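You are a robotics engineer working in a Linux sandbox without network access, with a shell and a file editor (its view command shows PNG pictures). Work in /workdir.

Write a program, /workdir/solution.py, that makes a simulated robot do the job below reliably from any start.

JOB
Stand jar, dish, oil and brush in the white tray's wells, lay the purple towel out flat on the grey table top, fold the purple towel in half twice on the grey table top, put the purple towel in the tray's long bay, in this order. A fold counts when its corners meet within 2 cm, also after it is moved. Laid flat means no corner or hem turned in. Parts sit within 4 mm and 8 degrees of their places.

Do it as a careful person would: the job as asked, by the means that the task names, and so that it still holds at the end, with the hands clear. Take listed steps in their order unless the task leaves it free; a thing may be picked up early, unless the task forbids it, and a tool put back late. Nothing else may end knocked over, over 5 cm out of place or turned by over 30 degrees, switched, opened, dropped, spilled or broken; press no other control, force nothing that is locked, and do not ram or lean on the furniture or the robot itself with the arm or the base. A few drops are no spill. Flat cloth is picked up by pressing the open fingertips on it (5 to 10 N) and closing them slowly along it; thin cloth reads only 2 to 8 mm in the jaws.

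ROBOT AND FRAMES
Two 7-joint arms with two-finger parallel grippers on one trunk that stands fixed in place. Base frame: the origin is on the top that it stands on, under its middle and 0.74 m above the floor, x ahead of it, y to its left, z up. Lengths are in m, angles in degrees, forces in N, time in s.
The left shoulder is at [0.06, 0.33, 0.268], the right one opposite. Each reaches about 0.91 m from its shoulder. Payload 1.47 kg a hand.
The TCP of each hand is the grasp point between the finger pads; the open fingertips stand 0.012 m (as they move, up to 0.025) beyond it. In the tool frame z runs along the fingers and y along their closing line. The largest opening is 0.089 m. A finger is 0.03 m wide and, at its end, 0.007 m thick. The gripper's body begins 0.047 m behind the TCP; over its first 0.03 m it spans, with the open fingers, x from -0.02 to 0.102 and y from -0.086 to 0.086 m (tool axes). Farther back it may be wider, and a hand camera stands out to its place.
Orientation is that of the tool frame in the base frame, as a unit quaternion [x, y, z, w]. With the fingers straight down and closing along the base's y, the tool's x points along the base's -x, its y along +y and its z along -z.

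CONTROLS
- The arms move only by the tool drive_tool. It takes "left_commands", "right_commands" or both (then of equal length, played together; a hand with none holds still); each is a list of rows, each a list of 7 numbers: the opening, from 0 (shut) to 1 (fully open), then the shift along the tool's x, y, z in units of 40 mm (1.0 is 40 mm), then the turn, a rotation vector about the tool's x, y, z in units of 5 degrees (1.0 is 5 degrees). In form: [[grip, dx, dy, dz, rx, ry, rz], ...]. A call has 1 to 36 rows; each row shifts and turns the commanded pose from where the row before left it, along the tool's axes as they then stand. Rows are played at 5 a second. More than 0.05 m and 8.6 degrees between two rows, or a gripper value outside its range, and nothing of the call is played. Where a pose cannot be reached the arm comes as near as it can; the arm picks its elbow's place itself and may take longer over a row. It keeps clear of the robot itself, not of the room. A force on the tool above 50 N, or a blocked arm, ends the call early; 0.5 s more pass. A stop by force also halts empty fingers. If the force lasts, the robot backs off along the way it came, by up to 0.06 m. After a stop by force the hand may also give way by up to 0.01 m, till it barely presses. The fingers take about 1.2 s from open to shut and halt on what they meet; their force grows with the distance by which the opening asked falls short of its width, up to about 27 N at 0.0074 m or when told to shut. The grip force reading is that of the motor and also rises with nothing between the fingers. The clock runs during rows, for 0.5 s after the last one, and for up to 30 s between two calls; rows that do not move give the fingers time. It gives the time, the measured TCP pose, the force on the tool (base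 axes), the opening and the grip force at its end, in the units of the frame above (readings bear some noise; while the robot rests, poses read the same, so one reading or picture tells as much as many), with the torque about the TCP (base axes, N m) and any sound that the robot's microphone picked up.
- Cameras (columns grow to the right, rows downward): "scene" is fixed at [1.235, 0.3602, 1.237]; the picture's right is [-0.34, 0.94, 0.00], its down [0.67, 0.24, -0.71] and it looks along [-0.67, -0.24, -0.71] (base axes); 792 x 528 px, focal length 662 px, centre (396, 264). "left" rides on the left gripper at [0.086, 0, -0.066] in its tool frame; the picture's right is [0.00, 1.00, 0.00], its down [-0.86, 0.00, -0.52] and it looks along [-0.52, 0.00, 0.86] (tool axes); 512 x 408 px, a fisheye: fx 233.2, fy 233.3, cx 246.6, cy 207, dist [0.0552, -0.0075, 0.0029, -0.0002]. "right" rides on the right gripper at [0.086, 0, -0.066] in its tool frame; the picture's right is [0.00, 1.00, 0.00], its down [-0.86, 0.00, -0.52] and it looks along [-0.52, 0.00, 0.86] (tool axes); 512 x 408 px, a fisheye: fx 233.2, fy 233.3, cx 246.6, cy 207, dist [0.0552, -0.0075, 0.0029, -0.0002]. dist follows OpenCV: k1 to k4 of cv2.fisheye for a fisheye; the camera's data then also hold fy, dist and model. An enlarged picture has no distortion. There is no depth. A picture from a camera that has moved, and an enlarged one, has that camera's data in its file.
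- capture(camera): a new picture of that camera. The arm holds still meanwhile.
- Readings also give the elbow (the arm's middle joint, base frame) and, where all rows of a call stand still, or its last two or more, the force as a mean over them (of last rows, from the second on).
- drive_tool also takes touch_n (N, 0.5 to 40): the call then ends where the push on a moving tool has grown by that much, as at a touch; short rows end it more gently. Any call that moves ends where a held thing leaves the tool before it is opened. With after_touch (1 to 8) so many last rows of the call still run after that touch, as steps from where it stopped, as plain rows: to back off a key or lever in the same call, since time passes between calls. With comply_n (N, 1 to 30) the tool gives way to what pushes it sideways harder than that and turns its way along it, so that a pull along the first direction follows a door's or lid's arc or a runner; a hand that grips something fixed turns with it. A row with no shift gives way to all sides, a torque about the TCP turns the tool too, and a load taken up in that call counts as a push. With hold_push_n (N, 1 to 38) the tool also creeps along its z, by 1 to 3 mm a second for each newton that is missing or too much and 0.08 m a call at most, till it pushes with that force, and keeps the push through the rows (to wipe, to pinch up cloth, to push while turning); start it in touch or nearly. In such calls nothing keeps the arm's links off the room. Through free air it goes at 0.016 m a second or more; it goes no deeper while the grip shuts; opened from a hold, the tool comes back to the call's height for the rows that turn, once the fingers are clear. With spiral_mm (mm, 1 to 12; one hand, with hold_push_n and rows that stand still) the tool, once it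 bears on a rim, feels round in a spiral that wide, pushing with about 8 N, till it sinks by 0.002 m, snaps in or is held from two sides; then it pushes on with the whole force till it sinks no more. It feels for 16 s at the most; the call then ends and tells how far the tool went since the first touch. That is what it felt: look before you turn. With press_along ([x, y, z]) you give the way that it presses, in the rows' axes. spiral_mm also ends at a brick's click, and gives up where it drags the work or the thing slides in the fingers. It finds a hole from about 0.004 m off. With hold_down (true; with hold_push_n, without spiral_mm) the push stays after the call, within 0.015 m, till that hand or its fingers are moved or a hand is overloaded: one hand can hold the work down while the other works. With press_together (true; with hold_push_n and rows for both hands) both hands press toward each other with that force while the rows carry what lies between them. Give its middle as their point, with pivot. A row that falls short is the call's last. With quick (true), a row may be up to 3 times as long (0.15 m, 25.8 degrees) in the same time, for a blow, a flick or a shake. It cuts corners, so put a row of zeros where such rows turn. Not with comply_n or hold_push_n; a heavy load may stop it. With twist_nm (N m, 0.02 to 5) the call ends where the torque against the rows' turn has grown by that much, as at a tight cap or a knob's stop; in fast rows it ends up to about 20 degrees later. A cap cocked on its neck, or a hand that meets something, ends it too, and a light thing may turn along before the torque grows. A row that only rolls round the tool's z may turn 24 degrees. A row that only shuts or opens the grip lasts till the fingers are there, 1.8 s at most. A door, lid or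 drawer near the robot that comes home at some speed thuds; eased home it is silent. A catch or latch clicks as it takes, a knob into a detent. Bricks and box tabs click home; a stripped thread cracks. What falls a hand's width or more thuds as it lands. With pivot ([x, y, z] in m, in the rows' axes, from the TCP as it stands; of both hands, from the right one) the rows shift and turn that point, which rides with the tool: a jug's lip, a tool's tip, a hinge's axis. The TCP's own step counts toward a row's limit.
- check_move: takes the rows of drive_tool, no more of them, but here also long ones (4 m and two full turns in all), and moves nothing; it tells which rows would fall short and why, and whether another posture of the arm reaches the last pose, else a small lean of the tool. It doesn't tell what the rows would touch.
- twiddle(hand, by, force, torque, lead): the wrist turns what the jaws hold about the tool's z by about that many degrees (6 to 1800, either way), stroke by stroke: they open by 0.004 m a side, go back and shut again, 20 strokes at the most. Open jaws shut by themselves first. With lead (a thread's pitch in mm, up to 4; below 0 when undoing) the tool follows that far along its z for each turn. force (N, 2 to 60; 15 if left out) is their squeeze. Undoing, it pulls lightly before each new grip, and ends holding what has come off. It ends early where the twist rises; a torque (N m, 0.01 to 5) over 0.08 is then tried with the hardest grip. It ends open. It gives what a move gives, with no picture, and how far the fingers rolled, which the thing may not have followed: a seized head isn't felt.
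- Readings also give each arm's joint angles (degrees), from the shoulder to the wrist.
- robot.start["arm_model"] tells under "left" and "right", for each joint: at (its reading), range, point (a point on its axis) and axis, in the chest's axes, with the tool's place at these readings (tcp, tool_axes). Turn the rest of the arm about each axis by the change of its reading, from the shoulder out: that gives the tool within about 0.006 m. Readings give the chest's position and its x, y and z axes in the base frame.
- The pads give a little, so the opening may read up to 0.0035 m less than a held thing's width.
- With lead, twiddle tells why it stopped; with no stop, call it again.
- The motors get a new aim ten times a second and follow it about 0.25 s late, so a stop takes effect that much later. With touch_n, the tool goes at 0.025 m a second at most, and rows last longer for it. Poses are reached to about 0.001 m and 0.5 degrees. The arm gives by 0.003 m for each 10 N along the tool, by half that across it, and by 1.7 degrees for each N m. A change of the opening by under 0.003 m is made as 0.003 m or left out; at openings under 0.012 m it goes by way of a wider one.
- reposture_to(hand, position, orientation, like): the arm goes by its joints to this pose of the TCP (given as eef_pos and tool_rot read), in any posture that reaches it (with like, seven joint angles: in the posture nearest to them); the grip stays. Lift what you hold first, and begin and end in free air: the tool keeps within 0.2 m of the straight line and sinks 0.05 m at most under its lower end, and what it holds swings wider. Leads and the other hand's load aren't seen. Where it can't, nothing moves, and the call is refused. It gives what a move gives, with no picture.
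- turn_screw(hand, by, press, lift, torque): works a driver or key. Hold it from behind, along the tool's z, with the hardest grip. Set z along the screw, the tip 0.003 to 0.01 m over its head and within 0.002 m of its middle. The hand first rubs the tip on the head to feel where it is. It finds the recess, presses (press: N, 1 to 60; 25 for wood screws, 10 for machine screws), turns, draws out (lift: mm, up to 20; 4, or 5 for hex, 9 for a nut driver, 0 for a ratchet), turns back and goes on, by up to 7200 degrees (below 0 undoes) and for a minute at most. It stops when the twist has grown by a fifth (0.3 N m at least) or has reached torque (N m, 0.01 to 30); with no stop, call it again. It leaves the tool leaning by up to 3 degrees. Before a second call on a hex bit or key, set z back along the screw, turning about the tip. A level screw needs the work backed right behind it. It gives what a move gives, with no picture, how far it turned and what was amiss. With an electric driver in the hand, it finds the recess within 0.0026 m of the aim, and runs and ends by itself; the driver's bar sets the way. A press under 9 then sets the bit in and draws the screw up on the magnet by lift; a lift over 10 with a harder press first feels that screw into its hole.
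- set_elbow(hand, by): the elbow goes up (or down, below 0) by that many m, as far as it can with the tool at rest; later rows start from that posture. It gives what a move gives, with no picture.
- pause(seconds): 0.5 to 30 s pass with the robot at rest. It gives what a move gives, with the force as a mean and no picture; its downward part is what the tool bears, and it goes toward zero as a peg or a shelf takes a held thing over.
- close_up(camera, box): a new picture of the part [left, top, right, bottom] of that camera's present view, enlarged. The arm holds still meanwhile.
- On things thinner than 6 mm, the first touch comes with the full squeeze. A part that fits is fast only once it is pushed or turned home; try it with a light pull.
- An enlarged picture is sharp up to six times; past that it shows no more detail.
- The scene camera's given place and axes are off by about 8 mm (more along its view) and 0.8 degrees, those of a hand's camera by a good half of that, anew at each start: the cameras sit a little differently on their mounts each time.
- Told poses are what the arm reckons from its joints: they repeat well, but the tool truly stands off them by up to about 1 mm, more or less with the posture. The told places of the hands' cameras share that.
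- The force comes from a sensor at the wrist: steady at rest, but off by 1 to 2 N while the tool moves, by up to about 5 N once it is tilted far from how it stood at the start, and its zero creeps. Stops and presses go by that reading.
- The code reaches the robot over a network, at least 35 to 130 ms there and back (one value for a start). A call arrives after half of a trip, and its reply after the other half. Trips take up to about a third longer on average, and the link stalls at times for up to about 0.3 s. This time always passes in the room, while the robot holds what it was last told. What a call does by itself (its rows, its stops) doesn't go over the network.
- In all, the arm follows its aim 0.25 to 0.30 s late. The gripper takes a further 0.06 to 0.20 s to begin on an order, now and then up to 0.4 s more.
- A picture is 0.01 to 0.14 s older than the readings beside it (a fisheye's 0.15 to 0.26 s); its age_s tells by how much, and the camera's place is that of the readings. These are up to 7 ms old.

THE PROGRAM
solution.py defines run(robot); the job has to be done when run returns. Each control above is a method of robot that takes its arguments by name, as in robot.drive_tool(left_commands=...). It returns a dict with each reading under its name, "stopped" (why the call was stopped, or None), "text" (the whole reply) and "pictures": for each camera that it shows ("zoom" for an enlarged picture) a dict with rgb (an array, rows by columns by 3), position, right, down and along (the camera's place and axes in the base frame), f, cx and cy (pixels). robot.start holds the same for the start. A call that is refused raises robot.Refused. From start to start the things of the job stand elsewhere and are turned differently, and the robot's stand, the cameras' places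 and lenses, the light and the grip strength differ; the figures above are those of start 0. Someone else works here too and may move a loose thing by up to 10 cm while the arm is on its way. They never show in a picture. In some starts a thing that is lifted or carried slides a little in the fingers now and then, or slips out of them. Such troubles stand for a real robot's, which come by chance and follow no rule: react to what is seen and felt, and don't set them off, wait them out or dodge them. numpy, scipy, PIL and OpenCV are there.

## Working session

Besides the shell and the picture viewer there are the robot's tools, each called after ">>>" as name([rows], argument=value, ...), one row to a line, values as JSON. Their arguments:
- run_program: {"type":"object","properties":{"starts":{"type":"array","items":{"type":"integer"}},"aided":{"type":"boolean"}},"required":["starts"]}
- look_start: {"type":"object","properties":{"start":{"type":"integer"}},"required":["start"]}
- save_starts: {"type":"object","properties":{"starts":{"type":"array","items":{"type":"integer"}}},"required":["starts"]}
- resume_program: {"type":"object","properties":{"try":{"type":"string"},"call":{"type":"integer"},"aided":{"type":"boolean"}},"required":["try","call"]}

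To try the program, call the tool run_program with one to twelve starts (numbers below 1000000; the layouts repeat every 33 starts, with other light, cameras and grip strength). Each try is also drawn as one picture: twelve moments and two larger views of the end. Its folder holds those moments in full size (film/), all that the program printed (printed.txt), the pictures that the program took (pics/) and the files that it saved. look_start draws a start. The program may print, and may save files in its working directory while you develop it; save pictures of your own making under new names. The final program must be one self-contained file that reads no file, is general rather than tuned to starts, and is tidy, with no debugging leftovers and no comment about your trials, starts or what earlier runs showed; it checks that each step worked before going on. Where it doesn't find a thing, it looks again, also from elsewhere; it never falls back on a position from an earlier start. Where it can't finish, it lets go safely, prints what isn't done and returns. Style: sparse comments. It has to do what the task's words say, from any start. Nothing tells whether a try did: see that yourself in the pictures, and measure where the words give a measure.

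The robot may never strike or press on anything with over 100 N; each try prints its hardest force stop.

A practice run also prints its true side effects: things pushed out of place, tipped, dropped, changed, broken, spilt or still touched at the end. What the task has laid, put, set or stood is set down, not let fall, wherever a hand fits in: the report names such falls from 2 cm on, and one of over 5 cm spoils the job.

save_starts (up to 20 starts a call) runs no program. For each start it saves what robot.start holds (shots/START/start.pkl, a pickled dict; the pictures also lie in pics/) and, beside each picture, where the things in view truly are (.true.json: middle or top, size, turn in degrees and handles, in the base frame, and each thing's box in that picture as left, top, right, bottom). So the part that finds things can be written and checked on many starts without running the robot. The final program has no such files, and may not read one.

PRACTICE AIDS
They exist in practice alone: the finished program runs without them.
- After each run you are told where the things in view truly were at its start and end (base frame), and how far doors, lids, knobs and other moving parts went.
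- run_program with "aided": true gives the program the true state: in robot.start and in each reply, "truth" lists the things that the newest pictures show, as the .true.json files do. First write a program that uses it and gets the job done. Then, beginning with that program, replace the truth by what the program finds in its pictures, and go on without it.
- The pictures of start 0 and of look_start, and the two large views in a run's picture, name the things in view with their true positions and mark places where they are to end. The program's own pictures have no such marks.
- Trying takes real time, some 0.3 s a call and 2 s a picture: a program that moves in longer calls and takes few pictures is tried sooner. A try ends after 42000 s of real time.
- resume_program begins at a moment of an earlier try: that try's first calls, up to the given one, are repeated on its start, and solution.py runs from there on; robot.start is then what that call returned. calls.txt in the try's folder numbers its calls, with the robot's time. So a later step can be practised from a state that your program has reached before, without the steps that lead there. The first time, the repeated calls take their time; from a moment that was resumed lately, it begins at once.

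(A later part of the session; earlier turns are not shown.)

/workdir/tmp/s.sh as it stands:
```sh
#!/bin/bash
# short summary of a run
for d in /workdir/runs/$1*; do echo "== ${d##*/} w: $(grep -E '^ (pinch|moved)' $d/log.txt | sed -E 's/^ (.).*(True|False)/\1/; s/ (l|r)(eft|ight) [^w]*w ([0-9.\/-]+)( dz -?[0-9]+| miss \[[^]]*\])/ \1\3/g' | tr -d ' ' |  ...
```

```bash
cd /workdir && cat dev/cam.py dev/tray.py dev/colours.py dev/rec.py dev/e24.py dev/e22.py dev/e29.py dev/mk.sh
```

```text
# ---------------------------------------------------------------- cameras

CAMERA = vec(0.086, 0.0, -0.066)


class View:
    """A picture with its camera; `fix` (turn, shift in the camera's axes) corrects the told mounting."""

    def __init__(self, pic, fix=np.zeros(6), hand=None):
        self.hand = hand
        self.cache = {}
        self.rgb = np.asarray(pic["rgb"])
        self.f = vec(pic["f"], pic.get("fy", pic["f"]))
        self.centre = vec(pic["cx"], pic["cy"]) - 0.5
        self.dist = np.asarray(pic["dist"], float) if pic.get("model") == "fisheye" else None
        u, _, vt = np.linalg.svd(np.array([pic["right"], pic["down"], pic["along"]], float).T)
        self.told = (u @ vt, np.array(pic["position"], float))
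        self.mount(fix)

    def mount(self, fix):
        self.fix = np.array(fix)
        self.axes = self.told[0] @ turn(fix[:3])
        self.origin = self.told[1] + self.told[0] @ fix[3:]

    def _bend(self, t):
        return t * (1 + sum(k * t ** (2 * i + 2) for i, k in enumerate(self.dist)))

    def project(self, points):
        c = (np.asarray(points, float) - self.origin) @ self.axes
        if self.dist is None:
            flat = c[..., :2] / np.maximum(c[..., 2:], 1e-4)
        else:
            r = np.linalg.norm(c[..., :2], axis=-1, keepdims=True) + 1e-12
            flat = c[..., :2] / r * self._bend(np.minimum(np.arctan2(r, c[..., 2:]), 1.6))
        return flat * self.f + self.centre

    def rays(self, pixels):
        flat = (np.asarray(pixels, float) - self.centre) / self.f
        if self.dist is None:
            c = np.concatenate([flat, np.ones_like(flat[..., :1])], -1)
        else:
            r = np.linalg.norm(flat, axis=-1, keepdims=True) + 1e-12
            table = np.linspace(0, 1.6, 400)
            t = np.interp(r, self._bend(table), table)
            c = np.concatenate([flat / r * np.sin(t), np.cos(t)], -1)
        return c / np.linalg.norm(c, axis=-1, keepdims=True) @ self.axes.T

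    def on_plane(self, pixels, z):
        d = self.rays(pixels)
        return self.origin + d * (z - self.origin[2]) / np.minimum(d[..., 2:], -1e-3)

    def sees(self, points, margin=0):
        uv = self.project(points)
        h, w = self.rgb.shape[:2]
        ok = (uv > margin).all(-1) & (uv[..., 0] < w - 1 - margin) & (uv[..., 1] < h - 1 - margin)
        return ok if self.dist is None else ok & (np.linalg.norm(uv - self.centre, axis=-1) < 255 - margin)

    def behind_hand(self, points):
        """Whether the camera's own gripper may stand in the line of sight."""
        if self.hand is None:
            return np.zeros(np.shape(points)[:-1], bool)
        R, width = self.hand
        d = (np.asarray(points) - self.origin) @ R
        x, y = (CAMERA[k] + d[..., k] / np.maximum(d[..., 2], 1e-4) * (tip_reach(width) - CAMERA[2]) for k in (0, 1))
        return (x < -0.07) | ((x < 0.023) & (np.abs(y) > width / 2 - 0.006))

    def light(self):
        if "light" not in self.cache:
            self.cache["light"] = np.log(self.rgb.astype(np.float32).mean(2) + 30)
        return self.cache["light"]

    def sample(self, points, image=None):
        uv = self.project(points).astype(np.float32)
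        return cv2.remap(self.rgb if image is None else image, uv[..., 0], uv[..., 1], cv2.INTER_LINEAR)


class Grid:
    """A level raster over the table: rows run along x, columns along y."""

    def __init__(self, low, high, cell):
        self.low, self.cell = vec(*low[:2]), cell
        self.shape = tuple(np.ceil((vec(*high[:2]) - self.low) / cell).astype(int))

    def points(self, z):
        i, j = np.indices(self.shape)
        return np.dstack([self.low[0] + i * self.cell, self.low[1] + j * self.cell, np.full(self.shape, z)])

    def metres(self, cols_rows):
        return self.low + np.asarray(cols_rows, float)[..., ::-1] * self.cell

    def cells(self, xy):
        return ((np.asarray(xy)[..., :2] - self.low) / self.cell)[..., ::-1]


# ---------------------------------------------------------------- tray

TRAY_HALF = vec(0.100, 0.175)
TRAY_TOP = 0.018
PLATE_TOP = 0.017
BAY_FLOOR = 0.004
BAY = (vec(-0.095, -0.169), vec(0.095, 0.097))
WELLS = {"jar": (-0.065, 0.133, 0.026), "dish": (-0.009, 0.133, 0.019),
         "oil": (0.036, 0.133, 0.014), "brush": (0.076, 0.133, 0.0115)}


def on_tray(pose, xy):
    """Tray coordinates (wells towards +y) to the table's; a pose is x, y and a turn."""
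    xy = np.asarray(xy, float)
    return pose[:2] + xy[..., :1] * way(pose[2]) + xy[..., 1:2] * perp(way(pose[2]))


def off_tray(pose, xy):
    d = np.asarray(xy, float)[..., :2] - pose[:2]
    return np.stack([d @ way(pose[2]), d @ perp(way(pose[2]))], -1)


def tray_edges(wells):
    """Rows of x, y, z, the normal towards the darker side, and 1 on a well's brim."""
    edges = []
    for n in (vec(1, 0), vec(0, 1), vec(-1, 0), vec(0, -1)):
        half = abs(perp(n) @ TRAY_HALF) - 0.02
        edges += [(*(n * TRAY_HALF + perp(n) * s), TRAY_TOP, *n, 0) for s in np.arange(-half, half, 0.005)]
    for x, y, r in (WELLS[name] for name in wells):
        edges += [(*(vec(x, y) + r * way(a)), PLATE_TOP, *-way(a), 1) for a in np.arange(0, 360, 0.18 / r)]
    return np.array(edges)


def spot_tray(view, wells, turned=None):
    """A rough pose of the tray and how well its outline stands out there."""
    grid = Grid((0.0, -0.25), (0.75, 0.72), 0.003)
    points = grid.points(TRAY_TOP)
    light = cv2.GaussianBlur(view.sample(points, view.light()), (0, 0), 1.0)
    usable = ndimage.binary_erosion(view.sees(points, 3), iterations=3)
    slope = [np.clip(g * usable / 0.06, -1, 1).astype(np.float32) for g in np.gradient(light)]
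    slope = [cv2.GaussianBlur(g, (0, 0), 1.0) for g in slope]
    edges, half = tray_edges(wells), 70
    best = (-np.inf, None)
    for angle in np.arange(0, 360, 2.0) if turned is None else turned + np.arange(-80, 81, 2.0):
        pose = vec(0, 0, angle)
        i, j = np.round(on_tray(pose, edges[:, :2]) / grid.cell).astype(int).T + half
        score = 0
        for g, n in zip(slope, on_tray(pose, edges[:, 3:5]).T):
            pattern = np.zeros((2 * half + 1,) * 2, np.float32)
            pattern[i, j] = -n / len(edges)
            score = score + cv2.filter2D(g, -1, pattern, borderType=cv2.BORDER_CONSTANT)
        _, top, _, where = cv2.minMaxLoc(score)
        if top > best[0]:
            best = (top, vec(*grid.metres(where), wrap(angle)))
    return best[1], best[0]


def edges_in_view(view, pose, edges):
    """Those edges that the picture shows against their background, not over their own wall."""
    spots = np.column_stack([on_tray(pose, edges[:, :2]), edges[:, 2]])
    outward = ((spots - view.origin)[:, :2] * (on_tray(pose, edges[:, 3:5]) - pose[:2])).sum(1)
    return edges[((edges[:, 5] > 0) | (outward > -0.01)) & view.sees(spots, 4) & ~view.behind_hand(spots)]


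def trace_tray(view, pose, edges, reach):
    """The pixels where the picture shows these edges, looked for along their normals."""
    edges = edges_in_view(view, pose, edges)
    if len(edges) == 0:
        return np.zeros((0, 2)), edges
    spots, normals = on_tray(pose, edges[:, :2]), on_tray(pose, edges[:, 3:5]) - pose[:2]
    steps = np.linspace(-reach, reach, 41)
    line = np.dstack([spots[:, None] + steps[:, None] * normals[:, None], np.repeat(edges[:, 2:3], 41, 1)])
    profile = view.sample(line, view.light())
    drop = -ndimage.gaussian_filter1d(profile, 0.0006 / (steps[1] - steps[0]) + 0.5, axis=1, order=1, mode="nearest")
    rows = np.arange(len(edges))
    k = np.argmax(drop * np.exp(-0.7 * (steps / reach) ** 2), axis=1).clip(1, 39)
    a, b, c = (drop[rows, k + d] for d in (-1, 0, 1))
    shift = np.clip((a - c) / (2 * np.minimum(a - 2 * b + c, -1e-9)), -1, 1) * (steps[1] - steps[0])
    found = line[rows, k] + np.column_stack([normals * shift[:, None], 0 * shift])
    sharp = b / (steps[1] - steps[0]) > 12
    keep = sharp & (k > 1) & (k < 39) & view.sees(found, 4) & ~view.behind_hand(found)
    return view.project(found[keep]), edges[keep]


def fit_tray(views, pose, wells, calibrate=False):
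    """Refines the tray's pose, and if asked the camera's mounting; also gives the share of edges met."""
    edges = tray_edges(wells)
    x = np.concatenate([pose, np.zeros(2), views[0].fix])
    prior = vec(0, 0, 0, 1500, 1500, 120, 120, 120, 150, 150, 100)
    free = len(x) if calibrate else 5

    def misses(part):
        y = np.concatenate([part, x[free:]])
        out = []
        for view, (pixels, e) in zip(views, traced):
            view.mount(y[5:])
            off = ((off_tray(y[:3], view.on_plane(pixels, e[:, 2:3])) - e[:, :2]) * e[:, 3:5]).sum(1)
            out.append((off - y[3:5][e[:, 5].astype(int)]) / 0.0004)
        return np.concatenate(out + [(y * prior)[3:free]])

    for reach in (0.016, 0.009, 0.005, 0.003, 0.002):
        rough = reach > 0.006
        traced = [trace_tray(v, x[:3], edges[edges[:, 5] == 0] if rough else edges, reach) for v in views]
        if sum(len(e) for _, e in traced) < 40:
            return pose, views[0].fix, 0.0
        x[:free] = least_squares(misses, x[:free], loss="cauchy", f_scale=reach / 0.002,
                                 x_scale=np.where(np.arange(free) == 2, 0.3, 0.002)).x
        met = np.sum(np.abs(misses(x[:free])[:3 - free]) < 2.5)
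    return vec(x[0], x[1], wrap(x[2])), x[5:], met / (len(edges) * len(views))


def tray_agrees(view, pose, wells):
    """The share of the tray's edges in open view that the picture shows where this pose puts them."""
    edges = edges_in_view(view, pose, tray_edges(wells))
    pixels, found = trace_tray(view, pose, edges, 0.006)
    off = ((off_tray(pose, view.on_plane(pixels, found[:, 2:3])) - found[:, :2]) * found[:, 3:5]).sum(1)
    return (np.sum(np.abs(off) < 0.002) + 3) / (len(edges) + 3)


# ---------------------------------------------------------------- colours

# Shades of each material against the table's grey: log red/green, log blue/green, log brightness, their spreads.
SHADES = {
    "table": [(0, 0, 0.02, .016, .014, .13), (0.01, 0, -0.5, .025, .02, .35)],
    "white": [(0.12, -0.06, 0.1, .05, .02, .2), (0.05, -0.03, 0.3, .03, .02, .13)],
    "board": [(0.26, -0.05, 0.05, .06, .018, .25), (0.20, -0.03, 0.24, .03, .014, .1)],
    "towel": [(0.32, 0.42, -0.6, .09, .13, .5), (0.37, 0.51, -0.13, .04, .06, .16)],
    "black": [(0.18, -0.05, -1.7, .1, .11, .27), (0.05, -0.03, -1.45, .045, .04, .33)],
    "gold": [(0.34, -0.55, -0.75, .035, .06, .22), (0.34, -0.43, -0.4, .11, .07, .22)],
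    "glare": [(0.11, -0.26, 0.35, .03, .08, .13)],
    "blue": [(-0.12, 0.15, -0.2, .05, .03, .18), (-0.01, 0.11, -0.13, .06, .028, .16)],
    "amber": [(0.49, -0.85, -0.6, .09, .17, .23), (0.33, -1.06, -0.22, .05, .1, .13), (0.25, -0.8, -0.05, .045, .15, .14)],
    "copper": [(0.47, -0.24, -0.64, .04, .033, .19), (0.53, -0.2, -0.42, .12, .03, .19), (0.33, -0.15, -0.37, .06, .035, .3)],
    "bristle": [(0.21, 0.02, -0.05, .04, .022, .25), (0.14, 0.01, 0.3, .03, .017, .12)],
}


def tints(rgb):
    r, g, b = np.moveaxis(np.log(np.asarray(rgb, np.float32) + 12), -1, 0)
    return np.stack([r - g, b - g, (r + g + b) / 3], -1)


def table_grey(view, tray):
    points = Grid(TABLE[0], TABLE[1], 0.006).points(0)
    bare = view.sees(points, 3) & ~view.behind_hand(points)
    bare &= (np.abs(off_tray(tray, points)) > TRAY_HALF + 0.01).any(-1)
    tint = tints(view.sample(points))[bare]
    tint = tint[(np.abs(tint[:, :2]) < 0.17).all(1) & (tint[:, 2] > 3.8)]
    return np.median(tint, axis=0) if len(tint) > 30 else vec(0, 0, 4.9)


def classify(view, tray):
    """Gives the view, for each material, a map of the chance that a pixel shows it."""
    tint = (tints(cv2.GaussianBlur(view.rgb, (0, 0), 0.8)) - table_grey(view, tray)).astype(np.float32)
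    like = {}
    for name, shades in SHADES.items():
        like[name] = sum((1 + (((tint - s[:3]) / s[3:]) ** 2).sum(-1) / 8) ** -5.5 / s[3:].prod()
                         for s in np.array(shades, np.float32)) / len(shades)
    total = sum(like.values())
    view.purple = np.minimum(tint[..., 0] / 0.36, tint[..., 1] / 0.48)
    view.chance = {name: (x / total).astype(np.float32) for name, x in like.items()}
    spots = view.on_plane(np.dstack(np.indices(total.shape)[::-1]), TRAY_TOP)
    over_tray = (np.abs(off_tray(tray, spots)) < TRAY_HALF).all(-1)
    view.chance["china"] = np.where(over_tray, 0.5 * view.chance["white"], view.chance["white"])
    return view
import pickle, traceback, time
T0=time.time()
np.set_printoptions(precision=4, suppress=True, linewidth=250)
LOG=open('log.txt','w')
def log(*a): print(*a,file=LOG,flush=True)
TN={'jar':'hand cream jar','dish':'dappen dish','oil':'cuticle oil bottle','brush':'dust brush'}
def mm(x): return np.round(np.asarray(x)*1000).astype(int).tolist()
class Rec(Base):
    D=[]; tag=''; T={}; n=0; limit=1e9
    def now(self): return '[%d %.0fs %.0fm]'%(self.n,self.state['time'],(time.time()-T0)/60)
    def call(self,name,**a):
        if self.state['time']>self.limit: raise RuntimeError('time limit')
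        try: o=super().call(name,**a)
        except self.robot.Refused as e:
            log('!! refused',self.now(),name,e); raise
        finally: Rec.n+=1
        if (o.get('stopped') and 'changed by as much' not in o['stopped']) or 'leant' in o['text'] or 'short' in o['text']: log('!!',self.now(),name,(o.get('stopped') or '')[:110],[l for l in o['text'].split('\n') if 'leant' in l or 'short' in l])
        if name=='drive_tool' and a.get('touch_n')==3.5: log(' taut',bool(o['stopped']),'%.3f'%np.linalg.norm(self.pos('left')-self.pos('right')),np.round(self.force('left'),1),np.round(self.force('right'),1))
        if name in('capture','close_up'):
            for t in o.get('truth') or []: self.T[t['name']]=t
            pic=dict(list(o['pictures'].values())[0]); pic['jpg']=cv2.imencode('.jpg',pic.pop('rgb'),[1,96,cv2.IMWRITE_JPEG_SAMPLING_FACTOR,0x111111])[1]
            self.D.append(dict(tag=self.tag,n=self.n,cam=a['camera'],pic=pic,truth=o.get('truth'),state={k:v for k,v in self.state.items() if k not in('truth','text','arm_model')},fix=self.fix.get(a['camera']),tray=self.tray))
        return o
    def tagged(self,tag,f,*a,**k):
        old,self.tag=self.tag,tag
        try: return f(*a,**k)
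        finally: self.tag=old
    def err(self,th):
        t=self.T.get(TN[th.name])
        return '%s e%s tilt %.0f/%s'%(th.name,mm(th.middle-t['centre']),np.degrees(np.arccos(th.axis[2])),t['tilt']) if t and th.foot is not None else th.name+' %s'%(th.foot is not None and mm(th.middle))
    def calibrate(self,h):
        super().calibrate(h); log('calibrated',self.now(),h,repr(self.fix[h]))
    def move_tray(self,goal,*a,**k):
        r=self.tagged('tray',super().move_tray,goal,*a,**k); log('tray',self.now(),self.tray,'from',r); return r
    def survey(self,hand,xy):
        self.tagged('items',super().survey,hand,xy)
        log('survey',self.now(),xy[:2],*['| '+self.err(t)+' %.2f'%t.match(t.views,t.foot[None],t.axis[None])[0] for t in self.loose() if t.views])
    def still_there(self,hand,th):
        ok=self.tagged('hover',super().still_there,hand,th)
        log(' hover',ok,self.err(th),bool(th.views) and '%.2f'%th.match(th.views[-1:],th.foot[None],th.axis[None])[0]); return ok
    def shut_on(self,g):
        ok=super().shut_on(g); hd=split(g.R)[0]
        if g.score or not ok: log(' shut',self.now(),g.hand,g.thing.name,ok,'w %.1f'%(self.width(g.hand)*1000),'sc %.0f hd %.0f lean %.0f pitch %.0f'%(g.score,hd,np.degrees(np.arcsin(g.R[:2,2]@way(hd))),np.degrees(np.arctan2(g.axis[0],-g.axis[2]))),'dz %.1f'%((self.pos(g.hand)-g.p)[2]*1000))
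        return ok
    def carry(self,g,p,R):
        ok=super().carry(g,p,R)
        if g.score or not ok: log(' carried',ok,mm(p),'hd %.0f'%split(R)[0],'miss',mm(self.pos(g.hand)-p),'j',np.round(self.state[g.hand+'_joint angles']))
        return ok
    def check_wells(self):
        self.tagged('wells',super().check_wells); log('wells',self.now(),self.tray,'empty',self.empty_wells,*['| '+self.err(t) for n,t in self.room.things.items() if n not in self.empty_wells][-1:])
    def put_back(self,g): log('!! put back'); super().put_back(g)
    def tt(self):
        t=self.T.get('purple towel')
        if not t: return ''
        C=np.array(t['own_corners']); return 'TRUE %s top %d open %.2f spread %.0f'%(mm(C),t['top_z']*1000,t['lies_open'],1000*np.linalg.norm(C[:,None,:2]-C[None,:,:2],axis=-1).max())
    def outline(self,*a,**k):
        s=self.tagged('towel',super().outline,*a,**k); self.D[-1]['z']=s.z
        if s.cover>0.03:
            T=self.T.get('purple towel'); C=np.array(T['own_corners']) if T else np.full((4,3),9.)
            def lab(c):
                e=np.linalg.norm(C[:,:2]-c.p,axis=1); k=e.argmin(); return '%s%.1f'%('[%d e%d]'%(k,e[k]*1000) if e[k]<0.015 else 'x',c.flaw)
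            log('outline',self.now(),'' if s.whole else 'PART','cover %.2f'%s.cover,'size',mm(s.frame()[3]),'sides',mm(s.sides()),'dent',mm(s.dent()),*[lab(c) for c in s.corners()[:5]],'|',self.tt())
        return s
    def pinch(self,P,*a,**k):
        ok=super().pinch(P,*a,**k); log(' pinch',self.now(),ok,*['%s %s hd %.0f w %.1f/%.0f dz %.0f'%(h,mm(p.edge),p.heading,self.width(h)*1000,self.state[h+'_gripper_force'],(self.pos(h)-p.pose(0)[0])[2]*1000) for h,p in P.items()]); return ok
    def move_cloth(self,P,s):
        ok=super().move_cloth(P,s); log(' moved cloth',self.now(),ok,*['%s w %.1f/%.0f miss %s'%(h,self.width(h)*1000,self.state[h+'_gripper_force'],mm(self.pos(h)-P[h][-1][0])) for h in P]); return ok
    def sharpen(self,h,c,sh):
        r=self.tagged('corner',super().sharpen,h,c,sh); T=self.T.get('purple towel')
        if T: log(' sharp',h,mm(r),'was',mm(c-r),'true',*[mm(q-at(r,0)) for q in np.array(T['own_corners']) if np.linalg.norm(q[:2]-r)<0.04])
        return r
    def lay(self,*a):
        r=super().lay(*a); log(' laid %.3f'%r); return r
    def scene(self,box=(130,230,470,490)): self.tagged('scene',self.call,'close_up',camera='scene',box=list(box))
    def gaps(self,tag):
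        C=np.array(self.T['purple towel']['own_corners']); a=C[0]-C[3]; n=unit(np.array(self.T['purple towel']['centre'])[:2]-C[:,:2].mean(0))
        ang=self.tray[2] if tag[0] in 'SH' else 0; Q=turn(vec(0,0,-np.radians(ang))); C=C@Q.T
        log(tag,self.now(),'z',mm(C[:,2]),'1-0',mm(C[1]-C[0]),'2-3',mm(C[2]-C[3]),*(['0-3',mm(C[0]-C[3]),'SPREAD',mm(np.linalg.norm(C[:,None,:2]-C[None,:,:2],axis=-1).max())] if tag!='ONCE' else []))
    def save(self): pickle.dump(self.D,open('views.pkl','wb'))
_ta=tray_agrees
def tray_agrees(*a):
    r=_ta(*a); log(' agrees %.2f'%r); return r
def run(robot):
    A=Rec(robot); A.limit=900
    try:
        A.find_tray(); A.calibrate('left'); A.calibrate('right')
        home=A.move_tray(TRAY_ASIDE); A.room.survey(A.tray)
        for k in range(7):
            s=A.see_towel()
            if s.is_flat(0.016): break
            A.flatten(s,k); A.hands_off()
        log('FLAT',A.now(),s.is_flat(0.016))
        if s.is_flat(0.016):
            A.fold_once(s); A.hands_off(); s=A.see_towel(0.008); A.gaps('ONCE')
            if s.cover>0.6: return
            A.fold_again(s); A.hands_off(); s=A.see_towel(0.014); A.gaps('TWICE'); A.pat(s); A.shot('right'); A.gaps('PAT')
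            if s.cover>0.3: return
            A.move_tray(vec(max(s.middle[0],0.38),0.28,0))
            s=A.see_towel(0.014); A.stow(s); A.hands_off(); s=A.see_towel(0.018); A.gaps('STOWED')
    except Exception:
        log(traceback.format_exc()); print('EXC',traceback.format_exc()[-100:])
    finally: A.save()
def run(robot):
    A=Rec(robot); A.limit=1000
    try:
        A.find_tray(); A.calibrate('left'); A.calibrate('right')
        home=A.move_tray(TRAY_TO_FILL)
        try: A.fill_wells(); log('WELLS DONE',A.now())
        except Exception: log(traceback.format_exc()[-600:]); print('wells failed')
        A.limit=A.state['time']+700
        A.move_tray(TRAY_ASIDE)
        A.room.survey(A.tray)
        for k in range(4):
            s=A.see_towel()
            if s.is_flat(): break
            A.flatten(s,k); A.hands_off()
        log('FLAT',A.now(),s.is_flat())
        if s.is_flat():
            A.fold_once(s); A.hands_off(); s=A.see_towel(0.008); log('ONCE',A.now())
            A.fold_again(s); A.hands_off(); s=A.see_towel(0.014); log('TWICE',A.now())
            A.move_tray(vec(max(s.middle[0],0.38),0.28,0))
            s=A.see_towel(0.014); A.stow(s); A.hands_off(); s=A.see_towel(0.018); log('STOWED',A.now())
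            A.move_tray(home); A.see_towel(0.018); A.check_wells(); A.park('left')
    except Exception:
        log(traceback.format_exc()); print('EXC',traceback.format_exc()[-100:])
    finally: A.save()
def own(A,tag):
    A.tagged('own',A.call,'close_up',camera='right',box=[170,210,330,370])
    C=np.array(A.T['purple towel']['own_corners']); R=A.rot('right'); L=(C-A.pos('right'))@R
    return ' %s w%.1f o%s i%s'%(tag,A.width('right')*1000,mm(L[0]),mm(L[1]))
def trial(A,depth,shut,inset=0.035):
    shape=A.see_towel(0.008); A.gaps('ONCE')
    _, across, long_way, _ = shape.frame()
    right, left = (A.sharpen("right", corner, shape) for corner in shape.quad()[[0, 3]])
    Pinch.KINDS['two plies']=(depth,depth+0.018,0.012,0.007,30)
    pinch = Pinch("two plies", left + across * inset, -long_way, bearing(-across)); pinch.shut=shut
    A.pinch({"right": pinch}); t=own(A,'P')
    a, b = pinch.held, right + across * inset + long_way * (depth-0.002)
    sweep = [(0.07, 0.042, -20), (0.24, 0.107, 0), (0.5, 0.19-depth, 20), (0.75, 0.107, 40), (0.93, 0.055, 55), (1, 0.034, 60), (1, 0.022, 60)]
    path = [tips_at(a + (b - a) * f, z, tool(pinch.heading, lean, bearing(long_way))) for f, z, lean in sweep]
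    A.move_cloth({"right": path[:2]}, 0.1); t+=own(A,'L')
    A.move_cloth({"right": path[2:]}, 0.1); t+=own(A,'E')
    R = A.rot("right"); upper = R[:, 1] * np.sign(R[2, 1]); p=A.pos('right')
    A.go("right", p + upper * (0.034 - A.width("right")) / 2, R, 0.034, speed=0.03); A.fingers({'right':0.034},rest=2)
    t+=own(A,'O'); A.gaps('OPEN')
    A.go('right',p,R,0,speed=0.02); A.fingers({'right':0},rest=2); t+=own(A,'R')
    log('TRIAL',depth,shut,t)
    a=left + across * inset - long_way*0.03
    back=[(0.93, 0.055, 55), (0.75, 0.107, 40), (0.5, 0.19-depth, 20), (0.24, 0.107, 0), (0.05, 0.042, 0), (0,0.015,0)]
    A.move_cloth({"right": [tips_at(a + (b - a) * f, z, tool(pinch.heading, lean, bearing(long_way))) for f, z, lean in back]}, 0.1)
    A.stroke_off({'right':long_way},0.014)
def run(robot):
    A=Rec(robot); A.limit=900
    try:
        A.find_tray(); A.calibrate('left'); A.calibrate('right')
        home=A.move_tray(TRAY_ASIDE); A.room.survey(A.tray)
        for k in range(7):
            s=A.see_towel()
            if s.is_flat(0.016): break
            A.flatten(s,k); A.hands_off()
        log('FLAT',A.now(),s.is_flat(0.016))
        A.fold_once(s); A.hands_off()
        V=[(0.04,0),(0.055,0),(0.04,0.0105),(0.055,0.0105)]
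        k=int(np.argmin(np.abs(wrap(home[2]-vec(-98,164,-153,-116)))))
        for v in V[k:]+V[:k]: trial(A,*v)
    except Exception:
        log(traceback.format_exc()); print('EXC',traceback.format_exc()[-100:])
    finally: A.save()
#!/bin/bash
cd /workdir; cat "$@" > solution.py; python3 -c "import ast;ast.parse(open('solution.py').read())"; date
```

```bash
cd /workdir && tmp/s.sh 054; tmp/s.sh 056
```

```text
== 054_start0 w: pl4.8 ml4.1 pr6.0 ml4.1r6.0 ml4.4r4.8 pl3.6r4.4 ml2.7r4.1 pr8.3 mr6.8 pl13.3 ml12.1 
FLAT [113 207s] True
ONCE [150 270s] z [3,10,15,3] 1-0 [6,-12,7] 2-3 [1,-6,12]
TWICE [180 326s] z [22,18,10,3] 1-0 [3,-12,-4] 2-3 [0,-6,7] 0-3 [-1,10,19] SPREAD 16
PAT [188 338s] z [21,18,9,3] 1-0 [4,-12,-3] 2-3 [0,-6,6] 0-3 [-2,10,18] SPREAD 16
STOWED [244 435s] z [24,22,14,7] 1-0 [10,-12,-2] 2-3 [0,-3,7] 0-3 [-12,21,17] SPREAD 27
== 054_start10 w: pl6.4 ml2.8 pr6.4 ml2.8r6.4 ml2.8r6.4 pl3.7r6.4 ml2.8r6.0 pr8.5 mr7.1 pl11.5 ml9.9 
FLAT [113 197s] True
ONCE [150 257s] z [3,10,13,3] 1-0 [3,-12,7] 2-3 [-4,-10,10]
TWICE [180 309s] z [20,15,9,3] 1-0 [2,-7,-5] 2-3 [-5,-9,6] 0-3 [-10,4,17] SPREAD 14
PAT [188 321s] z [20,15,9,3] 1-0 [3,-5,-5] 2-3 [-5,-9,6] 0-3 [-11,3,17] SPREAD 13
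STOWED [244 407s] z [23,18,13,7] 1-0 [4,-4,-5] 2-3 [-4,-7,6] 0-3 [-12,2,16] SPREAD 12
== 054_start16 w: pl3.6 ml2.9 pr6.0 ml2.9r6.5 ml2.9r6.5 pl6.0r4.3 ml4.3r4.3 pr8.4 mr7.9 pl13.7 ml12.4 
FLAT [113 211s] True
ONCE [150 279s] z [3,11,14,3] 1-0 [4,-11,8] 2-3 [-4,-5,11]
TWICE [180 332s] z [26,13,9,3] 1-0 [7,-8,-13] 2-3 [-4,-5,6] 0-3 [2,-14,23] SPREAD 24
PAT [188 345s] z [23,13,9,3] 1-0 [7,-7,-10] 2-3 [-5,-5,6] 0-3 [1,-15,20] SPREAD 23
STOWED [244 440s] z [30,16,13,7] 1-0 [11,-12,-14] 2-3 [-5,-3,6] 0-3 [-5,-10,23] SPREAD 23
== 054_start2 w: pl3.6 ml2.9 pr6.0 ml2.9r6.0 ml3.6r6.0 pl6.0r6.0 ml3.1r4.7 pr8.1 mr3.1 pl13.5 ml12.7 
FLAT [113 201s] True
ONCE [150 267s] z [3,9,14,3] 1-0 [1,-16,6] 2-3 [-4,-10,11]
TWICE [180 314s] z [27,15,10,3] 1-0 [35,-52,-12] 2-3 [-5,-10,7] 0-3 [-34,49,24] SPREAD 66
PAT [188 327s] z [28,15,10,3] 1-0 [36,-52,-13] 2-3 [-5,-11,7] 0-3 [-34,49,25] SPREAD 67
STOWED [244 420s] z [23,19,14,7] 1-0 [19,-30,-4] 2-3 [-5,-6,7] 0-3 [-17,28,16] SPREAD 36
== 054_start24 w: pl7.1 ml2.8 pr6.5 ml2.8r6.5 ml2.8r5.9 pl7.7r6.5 ml3.1r5.9 pr6.5 mr5.3 pl10.9 ml9.6 
FLAT [113 207s] True
ONCE [150 270s] z [3,9,15,3] 1-0 [1,-12,6] 2-3 [1,-7,12]
TWICE [180 320s] z [20,15,9,3] 1-0 [1,-3,-5] 2-3 [1,-8,6] 0-3 [-5,-2,17] SPREAD 8
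PAT [188 333s] z [20,15,9,3] 1-0 [1,-3,-5] 2-3 [1,-7,6] 0-3 [-5,-1,17] SPREAD 8
STOWED [244 426s] z [24,19,13,7] 1-0 [5,-6,-5] 2-3 [3,-3,6] 0-3 [-8,4,17] SPREAD 13
== 054_start26 w: pl4.0 ml2.9 pr4.4 ml2.9r4.4 ml2.9r4.4 pl5.5r5.9 ml4.0r3.3 pr11.7 mr4.0 pl9.7 ml8.8 
FLAT [114 204s] True
ONCE [151 270s] z [3,20,11,3] 1-0 [-16,-11,17] 2-3 [8,-15,8]
!! [162 291s] drive_tool  ['right hand out of reach,approached as far as the arm can: row 11 (row 11: the arm is stretched; short by 0.001 m and 4.0 degrees)']
TWICE [181 320s] z [29,8,8,3] 1-0 [-13,-11,-21] 2-3 [7,-13,5] 0-3 [3,0,26] SPREAD 17
PAT [189 332s] z [23,7,8,3] 1-0 [-12,-11,-16] 2-3 [7,-13,5] 0-3 [2,0,20] SPREAD 17
STOWED [245 426s] z [26,10,13,7] 1-0 [-6,-10,-16] 2-3 [9,-8,6] 0-3 [-5,10,19] SPREAD 23
== 054_start27 w: pl5.7 ml2.7 pr6.3 ml2.7r6.3 ml2.7r6.3 pl6.1r4.4 ml4.4r4.4 pr7.1 mr5.7 
FLAT [113 201s] True
ONCE [150 263s] z [3,11,14,3] 1-0 [7,-9,8] 2-3 [-4,-3,11]
TWICE [180 308s] z [38,14,9,3] 1-0 [11,-17,-24] 2-3 [-5,-3,6] 0-3 [0,3,35] SPREAD 20
== 054_start30 w: pl6.5 ml2.4 pr4.8 ml2.4r4.3 ml2.9r4.3 pl3.1r6.5 ml2.9r6.0 pr7.7 mr7.2 pl11.3 ml10.1 
FLAT [138 236s] True
ONCE [175 298s] z [3,11,13,3] 1-0 [8,-9,8] 2-3 [-2,-4,10]
TWICE [205 345s] z [28,13,9,3] 1-0 [8,-7,-15] 2-3 [-3,-4,6] 0-3 [3,-11,25] SPREAD 21
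PAT [213 357s] z [26,13,9,3] 1-0 [9,-6,-13] 2-3 [-2,-4,6] 0-3 [3,-13,23] SPREAD 22
STOWED [269 447s] z [30,17,12,7] 1-0 [13,-14,-13] 2-3 [-3,-2,5] 0-3 [-8,-3,23] SPREAD 19
== 056_start0 w: pl5.6/3 ml4.8/1 pr6.5/4 ml4.8/1r6.5/5 ml5.3/3r6.5/5 pl4.8/3r6.5/7 ml4.4/3r5.6/5 pr11.6/6 mr8.0/11 pl16.3/9 ml15.1/6 
FLAT [113 200s] True
ONCE [150 264s] z [3,10,16,3] 1-0 [7,-14,7] 2-3 [4,-9,13]
TWICE [180 314s] z [9,6,6,3] 1-0 [12,-3,-3] 2-3 [2,-9,3] 0-3 [-13,-53,6] SPREAD 56
PAT [185 323s] z [9,3,6,3] 1-0 [12,-2,-6] 2-3 [3,-9,3] 0-3 [-12,-54,6] SPREAD 56
STOWED [242 421s] z [15,12,9,7] 1-0 [12,-6,-3] 2-3 [2,-10,2] 0-3 [-20,-52,8] SPREAD 59
== 056_start10 w: pl4.8/4 ml4.4/2 pr5.3/18 ml4.4/3r5.3/18 ml4.4/3r5.3/18 pl4.8/12r6.9/4 ml3.7/10r6.4/2 pr13.6/8 mr13.6/8 pl17.3/8 ml14.7/2 
FLAT [113 191s] True
ONCE [150 247s] z [3,10,14,3] 1-0 [5,-10,7] 2-3 [3,-7,11]
TWICE [180 294s] z [17,23,9,3] 1-0 [8,-20,6] 2-3 [3,-6,6] 0-3 [4,9,14] SPREAD 22
PAT [185 301s] z [16,22,8,3] 1-0 [8,-20,6] 2-3 [3,-6,5] 0-3 [4,9,13] SPREAD 22
STOWED [242 390s] z [24,26,13,7] 1-0 [8,-10,2] 2-3 [3,-2,6] 0-3 [3,7,17] SPREAD 13
== 056_start16 w: pl6.7/7 ml6.0/5 pr6.0/4 ml6.0/5r6.5/4 ml6.0/5r6.5/4 pl6.7/7r6.5/6 ml6.0/5r6.0/4 pr13.7/12 mr11.5/5 pl16.3/10 ml14.4/3 
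FLAT [113 203s] True
ONCE [150 265s] z [3,18,14,3] 1-0 [1,-7,15] 2-3 [-2,-3,11]
TWICE [180 316s] z [20,14,8,3] 1-0 [4,-13,-6] 2-3 [-2,-3,5] 0-3 [-4,-6,17] SPREAD 19
PAT [185 324s] z [19,13,8,3] 1-0 [4,-12,-6] 2-3 [-2,-3,5] 0-3 [-4,-7,16] SPREAD 19
STOWED [242 420s] z [23,17,12,7] 1-0 [6,-13,-6] 2-3 [-3,-1,5] 0-3 [-10,-2,16] SPREAD 16
== 056_start2 w: pl5.2/6 ml3.9/4 pr6.5/4 ml3.9/4r6.5/4 ml4.4/5r6.5/4 pl4.4/8r6.0/8 ml3.6/7r6.0/3 pr11.2/8 mr9.6/4 
FLAT [113 200s] True
ONCE [150 258s] z [3,10,16,3] 1-0 [5,-12,7] 2-3 [5,-8,13]
TWICE [180 307s] z [16,4,6,3] 1-0 [11,-3,-12] 2-3 [4,-7,3] 0-3 [-12,-71,13] SPREAD 74
PAT [185 314s] z [12,3,5,3] 1-0 [12,-3,-9] 2-3 [4,-7,2] 0-3 [-13,-71,9] SPREAD 74
== 056_start24 w: pl4.7/4 ml4.3/2 pr6.8/4 ml4.3/3r6.8/4 ml4.0/2r6.8/3 pl6.8/7r6.8/7 ml5.3/2r5.9/5 pr12.1/6 mr10.5/2 pl16.4/9 ml15.5/6 
FLAT [113 197s] True
ONCE [150 260s] z [3,10,14,3] 1-0 [1,-19,7] 2-3 [6,-10,11]
TWICE [180 310s] z [9,3,5,3] 1-0 [6,1,-6] 2-3 [6,-9,2] 0-3 [-10,-58,6] SPREAD 59
PAT [185 318s] z [9,3,5,3] 1-0 [7,0,-6] 2-3 [6,-10,2] 0-3 [-11,-58,6] SPREAD 59
STOWED [242 414s] z [20,16,8,7] 1-0 [8,-3,-4] 2-3 [4,-10,1] 0-3 [-18,-53,13] SPREAD 57
== 056_start26 w: pl5.5/4 ml4.8/2 pr6.4/4 ml4.8/2r6.4/5 ml4.8/2r6.4/4 pl5.5/2r5.9/7 ml4.8/1r4.4/0 
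FLAT [114 206s] True
!! [139 248s] drive_tool stopped in row 5 (right hand): the held thing left the tool; the commanded pose is now the measured one []
!! [144 256s] drive_tool stopped in row 2 (left hand): the arm was blocked (hand on the other arm); the commanded pose is now the measu []
ONCE [159 276s] z [3,8,3,3] 1-0 [99,-143,5] 2-3 [275,36,0]
== 056_start27 w: pl4.8/5 ml4.0/4 pr6.1/4 ml4.0/2r6.3/4 ml4.0/3r6.3/4 pl5.3/6r6.7/6 ml4.4/4r6.1/4 pr12.0/5 mr10.7/2 pl15.5/4 ml14.7/2 
FLAT [113 193s] True
ONCE [150 251s] z [3,11,13,3] 1-0 [3,-13,8] 2-3 [4,-9,10]
TWICE [180 299s] z [20,13,8,3] 1-0 [8,-14,-7] 2-3 [3,-9,5] 0-3 [5,-3,17] SPREAD 21
PAT [185 306s] z [20,13,8,3] 1-0 [8,-13,-7] 2-3 [3,-9,5] 0-3 [5,-4,17] SPREAD 21
STOWED [242 399s] z [23,18,12,7] 1-0 [6,-8,-5] 2-3 [3,-8,5] 0-3 [8,-10,16] SPREAD 23
== 056_start30 w: pl6.0/4 ml4.8/1 pr6.0/4 ml4.8/2r6.5/4 ml4.3/0r6.5/5 pr6.7/12 ml4.3/0r6.0/4 ml4.3/0r6.7/6 pr7.7/13 mr4.8/1 pl5.3/4 ml4.8/2r4.8/0 ml4.8/1r4.8/1 pr6.0/11 ml4.8/1r6.5/4 ml4.3/1r6.5/4 pl4.1/6r6.5/5 ml4.1/0r6.5/4 pr6.0/10 mr6.5/4 pl6.0/3 ml6.5/0r6.5/4 pl4.3/14 ml3.6/11 pr6.0/6 ml3.6/11r5.5/5 ml3.6/11r6.7/8 pl6.5/6r3.1/1 ml6.5/6r5.3/0 
!! [99 175s] drive_tool stopped in row 2 (left hand): the held thing left the tool; the commanded pose is now the measured one []
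!! [211 377s] drive_tool stopped in row 2 (left hand): the held thing left the tool; the commanded pose is now the measured one []
!! [244 441s] drive_tool stopped in row 2 (left hand): the held thing left the tool; the commanded pose is now the measured one []
!! [302 545s] drive_tool stopped in row 2 (right hand): the held thing left the tool; the commanded pose is now the measured one []
FLAT [304 549s] False
```

```bash
cd /workdir && for d in runs/055*; do echo == $d; grep -E "^(TRIAL|ONCE|OPEN)" $d/log.txt | sed -E 's/, /,/g' | cut -c1-260; done; grep -n -A22 "def fold_again" runs/054_start0/solution.py | tail -14
```

```text
== runs/055_start0
ONCE [175 323s 12m] z [4,10,8,3] 1-0 [7,-12,6] 2-3 [15,-13,5]
== runs/055_start10
ONCE [150 262s 9m] z [3,9,14,3] 1-0 [5,-11,6] 2-3 [-4,-6,11]
OPEN [171 291s 10m] z [50,36,12,3] 1-0 [4,-5,-14] 2-3 [-4,-7,9] 0-3 [2,15,47] SPREAD 23
TRIAL 0.055 0.0105  P w12.4 o[31,12,22] i[27,-4,-10] L w11.3 o[31,11,23] i[27,-3,-9] E w11.3 o[31,10,20] i[25,-3,-9] O w34.0 o[28,0,-12] i[24,-15,-10] R w5.5 o[28,3,-14] i[24,-2,-9]
ONCE [186 311s 12m] z [3,9,13,3] 1-0 [12,-9,6] 2-3 [-4,-7,10]
OPEN [207 342s 13m] z [54,38,11,3] 1-0 [21,-41,-16] 2-3 [-4,-6,8] 0-3 [-7,46,51] SPREAD 52
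TRIAL 0.04 0  P w7.6 o[31,5,20] i[15,1,-2] L w6.0 o[30,4,18] i[15,0,-3] E w5.5 o[29,2,14] i[16,0,-2] O w34.5 o[34,21,21] i[13,-14,-7] R w4.8 o[36,5,31] i[14,0,-6]
ONCE [222 363s 14m] z [3,17,13,3] 1-0 [12,4,14] 2-3 [-4,-6,10]
OPEN [243 393s 16m] z [55,54,12,3] 1-0 [19,-23,-1] 2-3 [-4,-6,9] 0-3 [-6,27,52] SPREAD 33
TRIAL 0.055 0  P w8.7 o[34,8,21] i[21,4,9] L w8.5 o[32,10,22] i[21,3,8] E w7.6 o[31,10,26] i[21,3,7] O w34.0 o[32,8,-5] i[16,-6,-26] R w6.0 o[30,9,-10] i[15,6,-26]
ONCE [258 412s 17m] z [3,10,13,3] 1-0 [8,-6,7] 2-3 [-4,-6,10]
OPEN [279 443s 19m] z [46,39,11,3] 1-0 [5,-6,-7] 2-3 [-4,-7,8] 0-3 [-6,13,43] SPREAD 20
TRIAL 0.04 0.0105  P w12.0 o[28,9,24] i[30,-1,-2] L w8.5 o[31,9,28] i[30,1,-3] E w8.0 o[29,14,30] i[29,0,-2] O w34.0 o[33,1,0] i[29,-9,-2] R w6.0 o[33,3,-2] i[29,-2,-4]
== runs/055_start2
ONCE [150 254s 8m] z [3,11,14,3] 1-0 [5,-10,8] 2-3 [-3,-5,11]
OPEN [171 285s 10m] z [45,49,13,3] 1-0 [5,-49,4] 2-3 [-2,-5,10] 0-3 [-1,60,42] SPREAD 65
TRIAL 0.055 0  P w12.0 o[28,2,25] i[25,4,13] L w9.1 o[27,6,28] i[24,3,13] E w8.8 o[27,6,29] i[24,2,14] O w34.1 o[28,16,28] i[25,-5,-17] R w8.3 o[24,6,30] i[25,3,-19]
ONCE [186 306s 11m] z [3,3,14,3] 1-0 [16,28,0] 2-3 [-2,-4,11]
OPEN [207 335s 13m] z [14,43,13,3] 1-0 [34,-27,29] 2-3 [-2,-4,10] 0-3 [-17,31,11] SPREAD 43
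TRIAL 0.04 0.0105  P w10.4 o[43,-2,26] i[21,2,19] L w9.1 o[37,21,36] i[21,1,21] E w8.8 o[44,-4,32] i[21,1,21] O w34.1 o[44,-18,33] i[14,-9,-8] R w3.6 o[46,-2,31] i[14,0,-8]
ONCE [222 355s 14m] z [3,3,14,3] 1-0 [26,39,0] 2-3 [-2,-4,11]
OPEN [243 385s 15m] z [28,41,12,3] 1-0 [27,18,13] 2-3 [-2,-5,9] 0-3 [-15,60,25] SPREAD 84
TRIAL 0.055 0.0105  P w12.7 o[34,7,26] i[2,20,23] L w12.5 o[34,5,24] i[3,7,44] E w11.7 o[31,15,32] i[5,11,46] O w33.5 o[34,3,39] i[4,21,43] R w9.9 o[27,19,38] i[5,9,43]
ONCE [258 407s 17m] z [3,3,14,3] 1-0 [41,50,0] 2-3 [-2,-4,11]
OPEN [279 437s 18m] z [21,52,12,3] 1-0 [53,15,31] 2-3 [-2,-4,9] 0-3 [-15,50,18] SPREAD 80
TRIAL 0.04 0  P w9.6 o[38,-12,32] i[-10,25,18] L w7.5 o[25,-10,56] i[-13,20,46] E w6.5 o[37,4,41] i[-14,22,39] O w34.3 o[37,-3,46] i[-18,26,34] R w6.8 o[38,7,43] i[-9,21,30]
== runs/055_start24
ONCE [150 271s 9m] z [3,10,15,3] 1-0 [9,-11,7] 2-3 [3,-7,12]
OPEN [171 303s 11m] z [45,35,13,3] 1-0 [4,-18,-10] 2-3 [2,-6,10] 0-3 [15,22,42] SPREAD 31
TRIAL 0.04 0.0105  P w12.4 o[28,5,24] i[18,1,-1] L w11.2 o[25,4,28] i[17,0,-2] E w8.1 o[26,6,27] i[17,0,-1] O w34.4 o[19,4,8] i[15,-14,-2] R w7.1 o[19,1,5] i[16,-1,-2]
ONCE [186 325s 12m] z [3,11,14,3] 1-0 [10,-7,8] 2-3 [2,-6,11]
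OPEN [207 355s 14m] z [52,39,12,3] 1-0 [7,-6,-13] 2-3 [2,-6,9] 0-3 [5,15,49] SPREAD 21
TRIAL 0.055 0.0105  P w12.4 o[30,16,21] i[26,-4,-10] L w10.9 o[31,12,21] i[25,-2,-11] E w10.9 o[31,10,18] i[21,-3,-11] O w34.1 o[28,0,-13] i[21,-14,-12] R w5.6 o[27,1,-15] i[21,-2,-12]
ONCE [222 376s 15m] z [3,11,14,3] 1-0 [10,-9,8] 2-3 [3,-5,11]
OPEN [243 409s 17m] z [47,40,11,3] 1-0 [13,-5,-7] 2-3 [3,-6,8] 0-3 [7,6,44] SPREAD 20
TRIAL 0.04 0  P w7.1 o[31,6,24] i[13,2,-4] L w6.8 o[30,6,23] i[13,1,-5] E w6.5 o[29,4,22] i[14,1,-7] O w34.1 o[27,-5,-7] i[14,-14,-9] R w6.5 o[27,1,-8] i[15,-2,-9]
ONCE [258 431s 18m] z [3,24,13,3] 1-0 [44,-152,21] 2-3 [3,-6,10]
OPEN [279 468s 20m] z [27,20,11,3] 1-0 [29,145,-7] 2-3 [2,-6,8] 0-3 [-13,34,24] SPREAD 186
TRIAL 0.055 0  P w6.5 o[32,8,22] i[5,-106,44] L w4.7 o[31,7,24] i[7,-41,118] E w4.7 o[32,2,25] i[3,66,117] O w34.4 o[45,-14,15] i[1,51,141] R w2.8 o[45,-2,16] i[1,64,141]
1567-                 (1, 0.034, 50), (1, 0.022, 50)]
1568-        path = [tips_at(a + (b - a) * f, z, tool(pinch.heading, lean, bearing(long_way))) for f, z, lean in sweep]
1569-        self.towel = shape.middle - long_way * LONG / 4
1570-        if self.move_cloth({"right": path}, 0.1):
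1571-            R = self.rot("right")
1572-            upper = R[:, 1] * np.sign(R[2, 1])
1573-            self.go("right", self.pos("right") + upper * (0.024 - self.width("right")) / 2, R, 0.024, speed=0.03)
1574-            self.release(["right"], 0.024)
1575-
1576-    def pat(self, shape):
1577-        """Presses the packet's pinched corner flat."""
1578-        _, across, long_way, _ = shape.frame()
1579-        spot = shape.quad()[0] + across * 0.02 + long_way * 0.016
1580-        self.travel("right", at(spot, 0.075), tool(bearing(across)), 0.012, clear=0.15)
```

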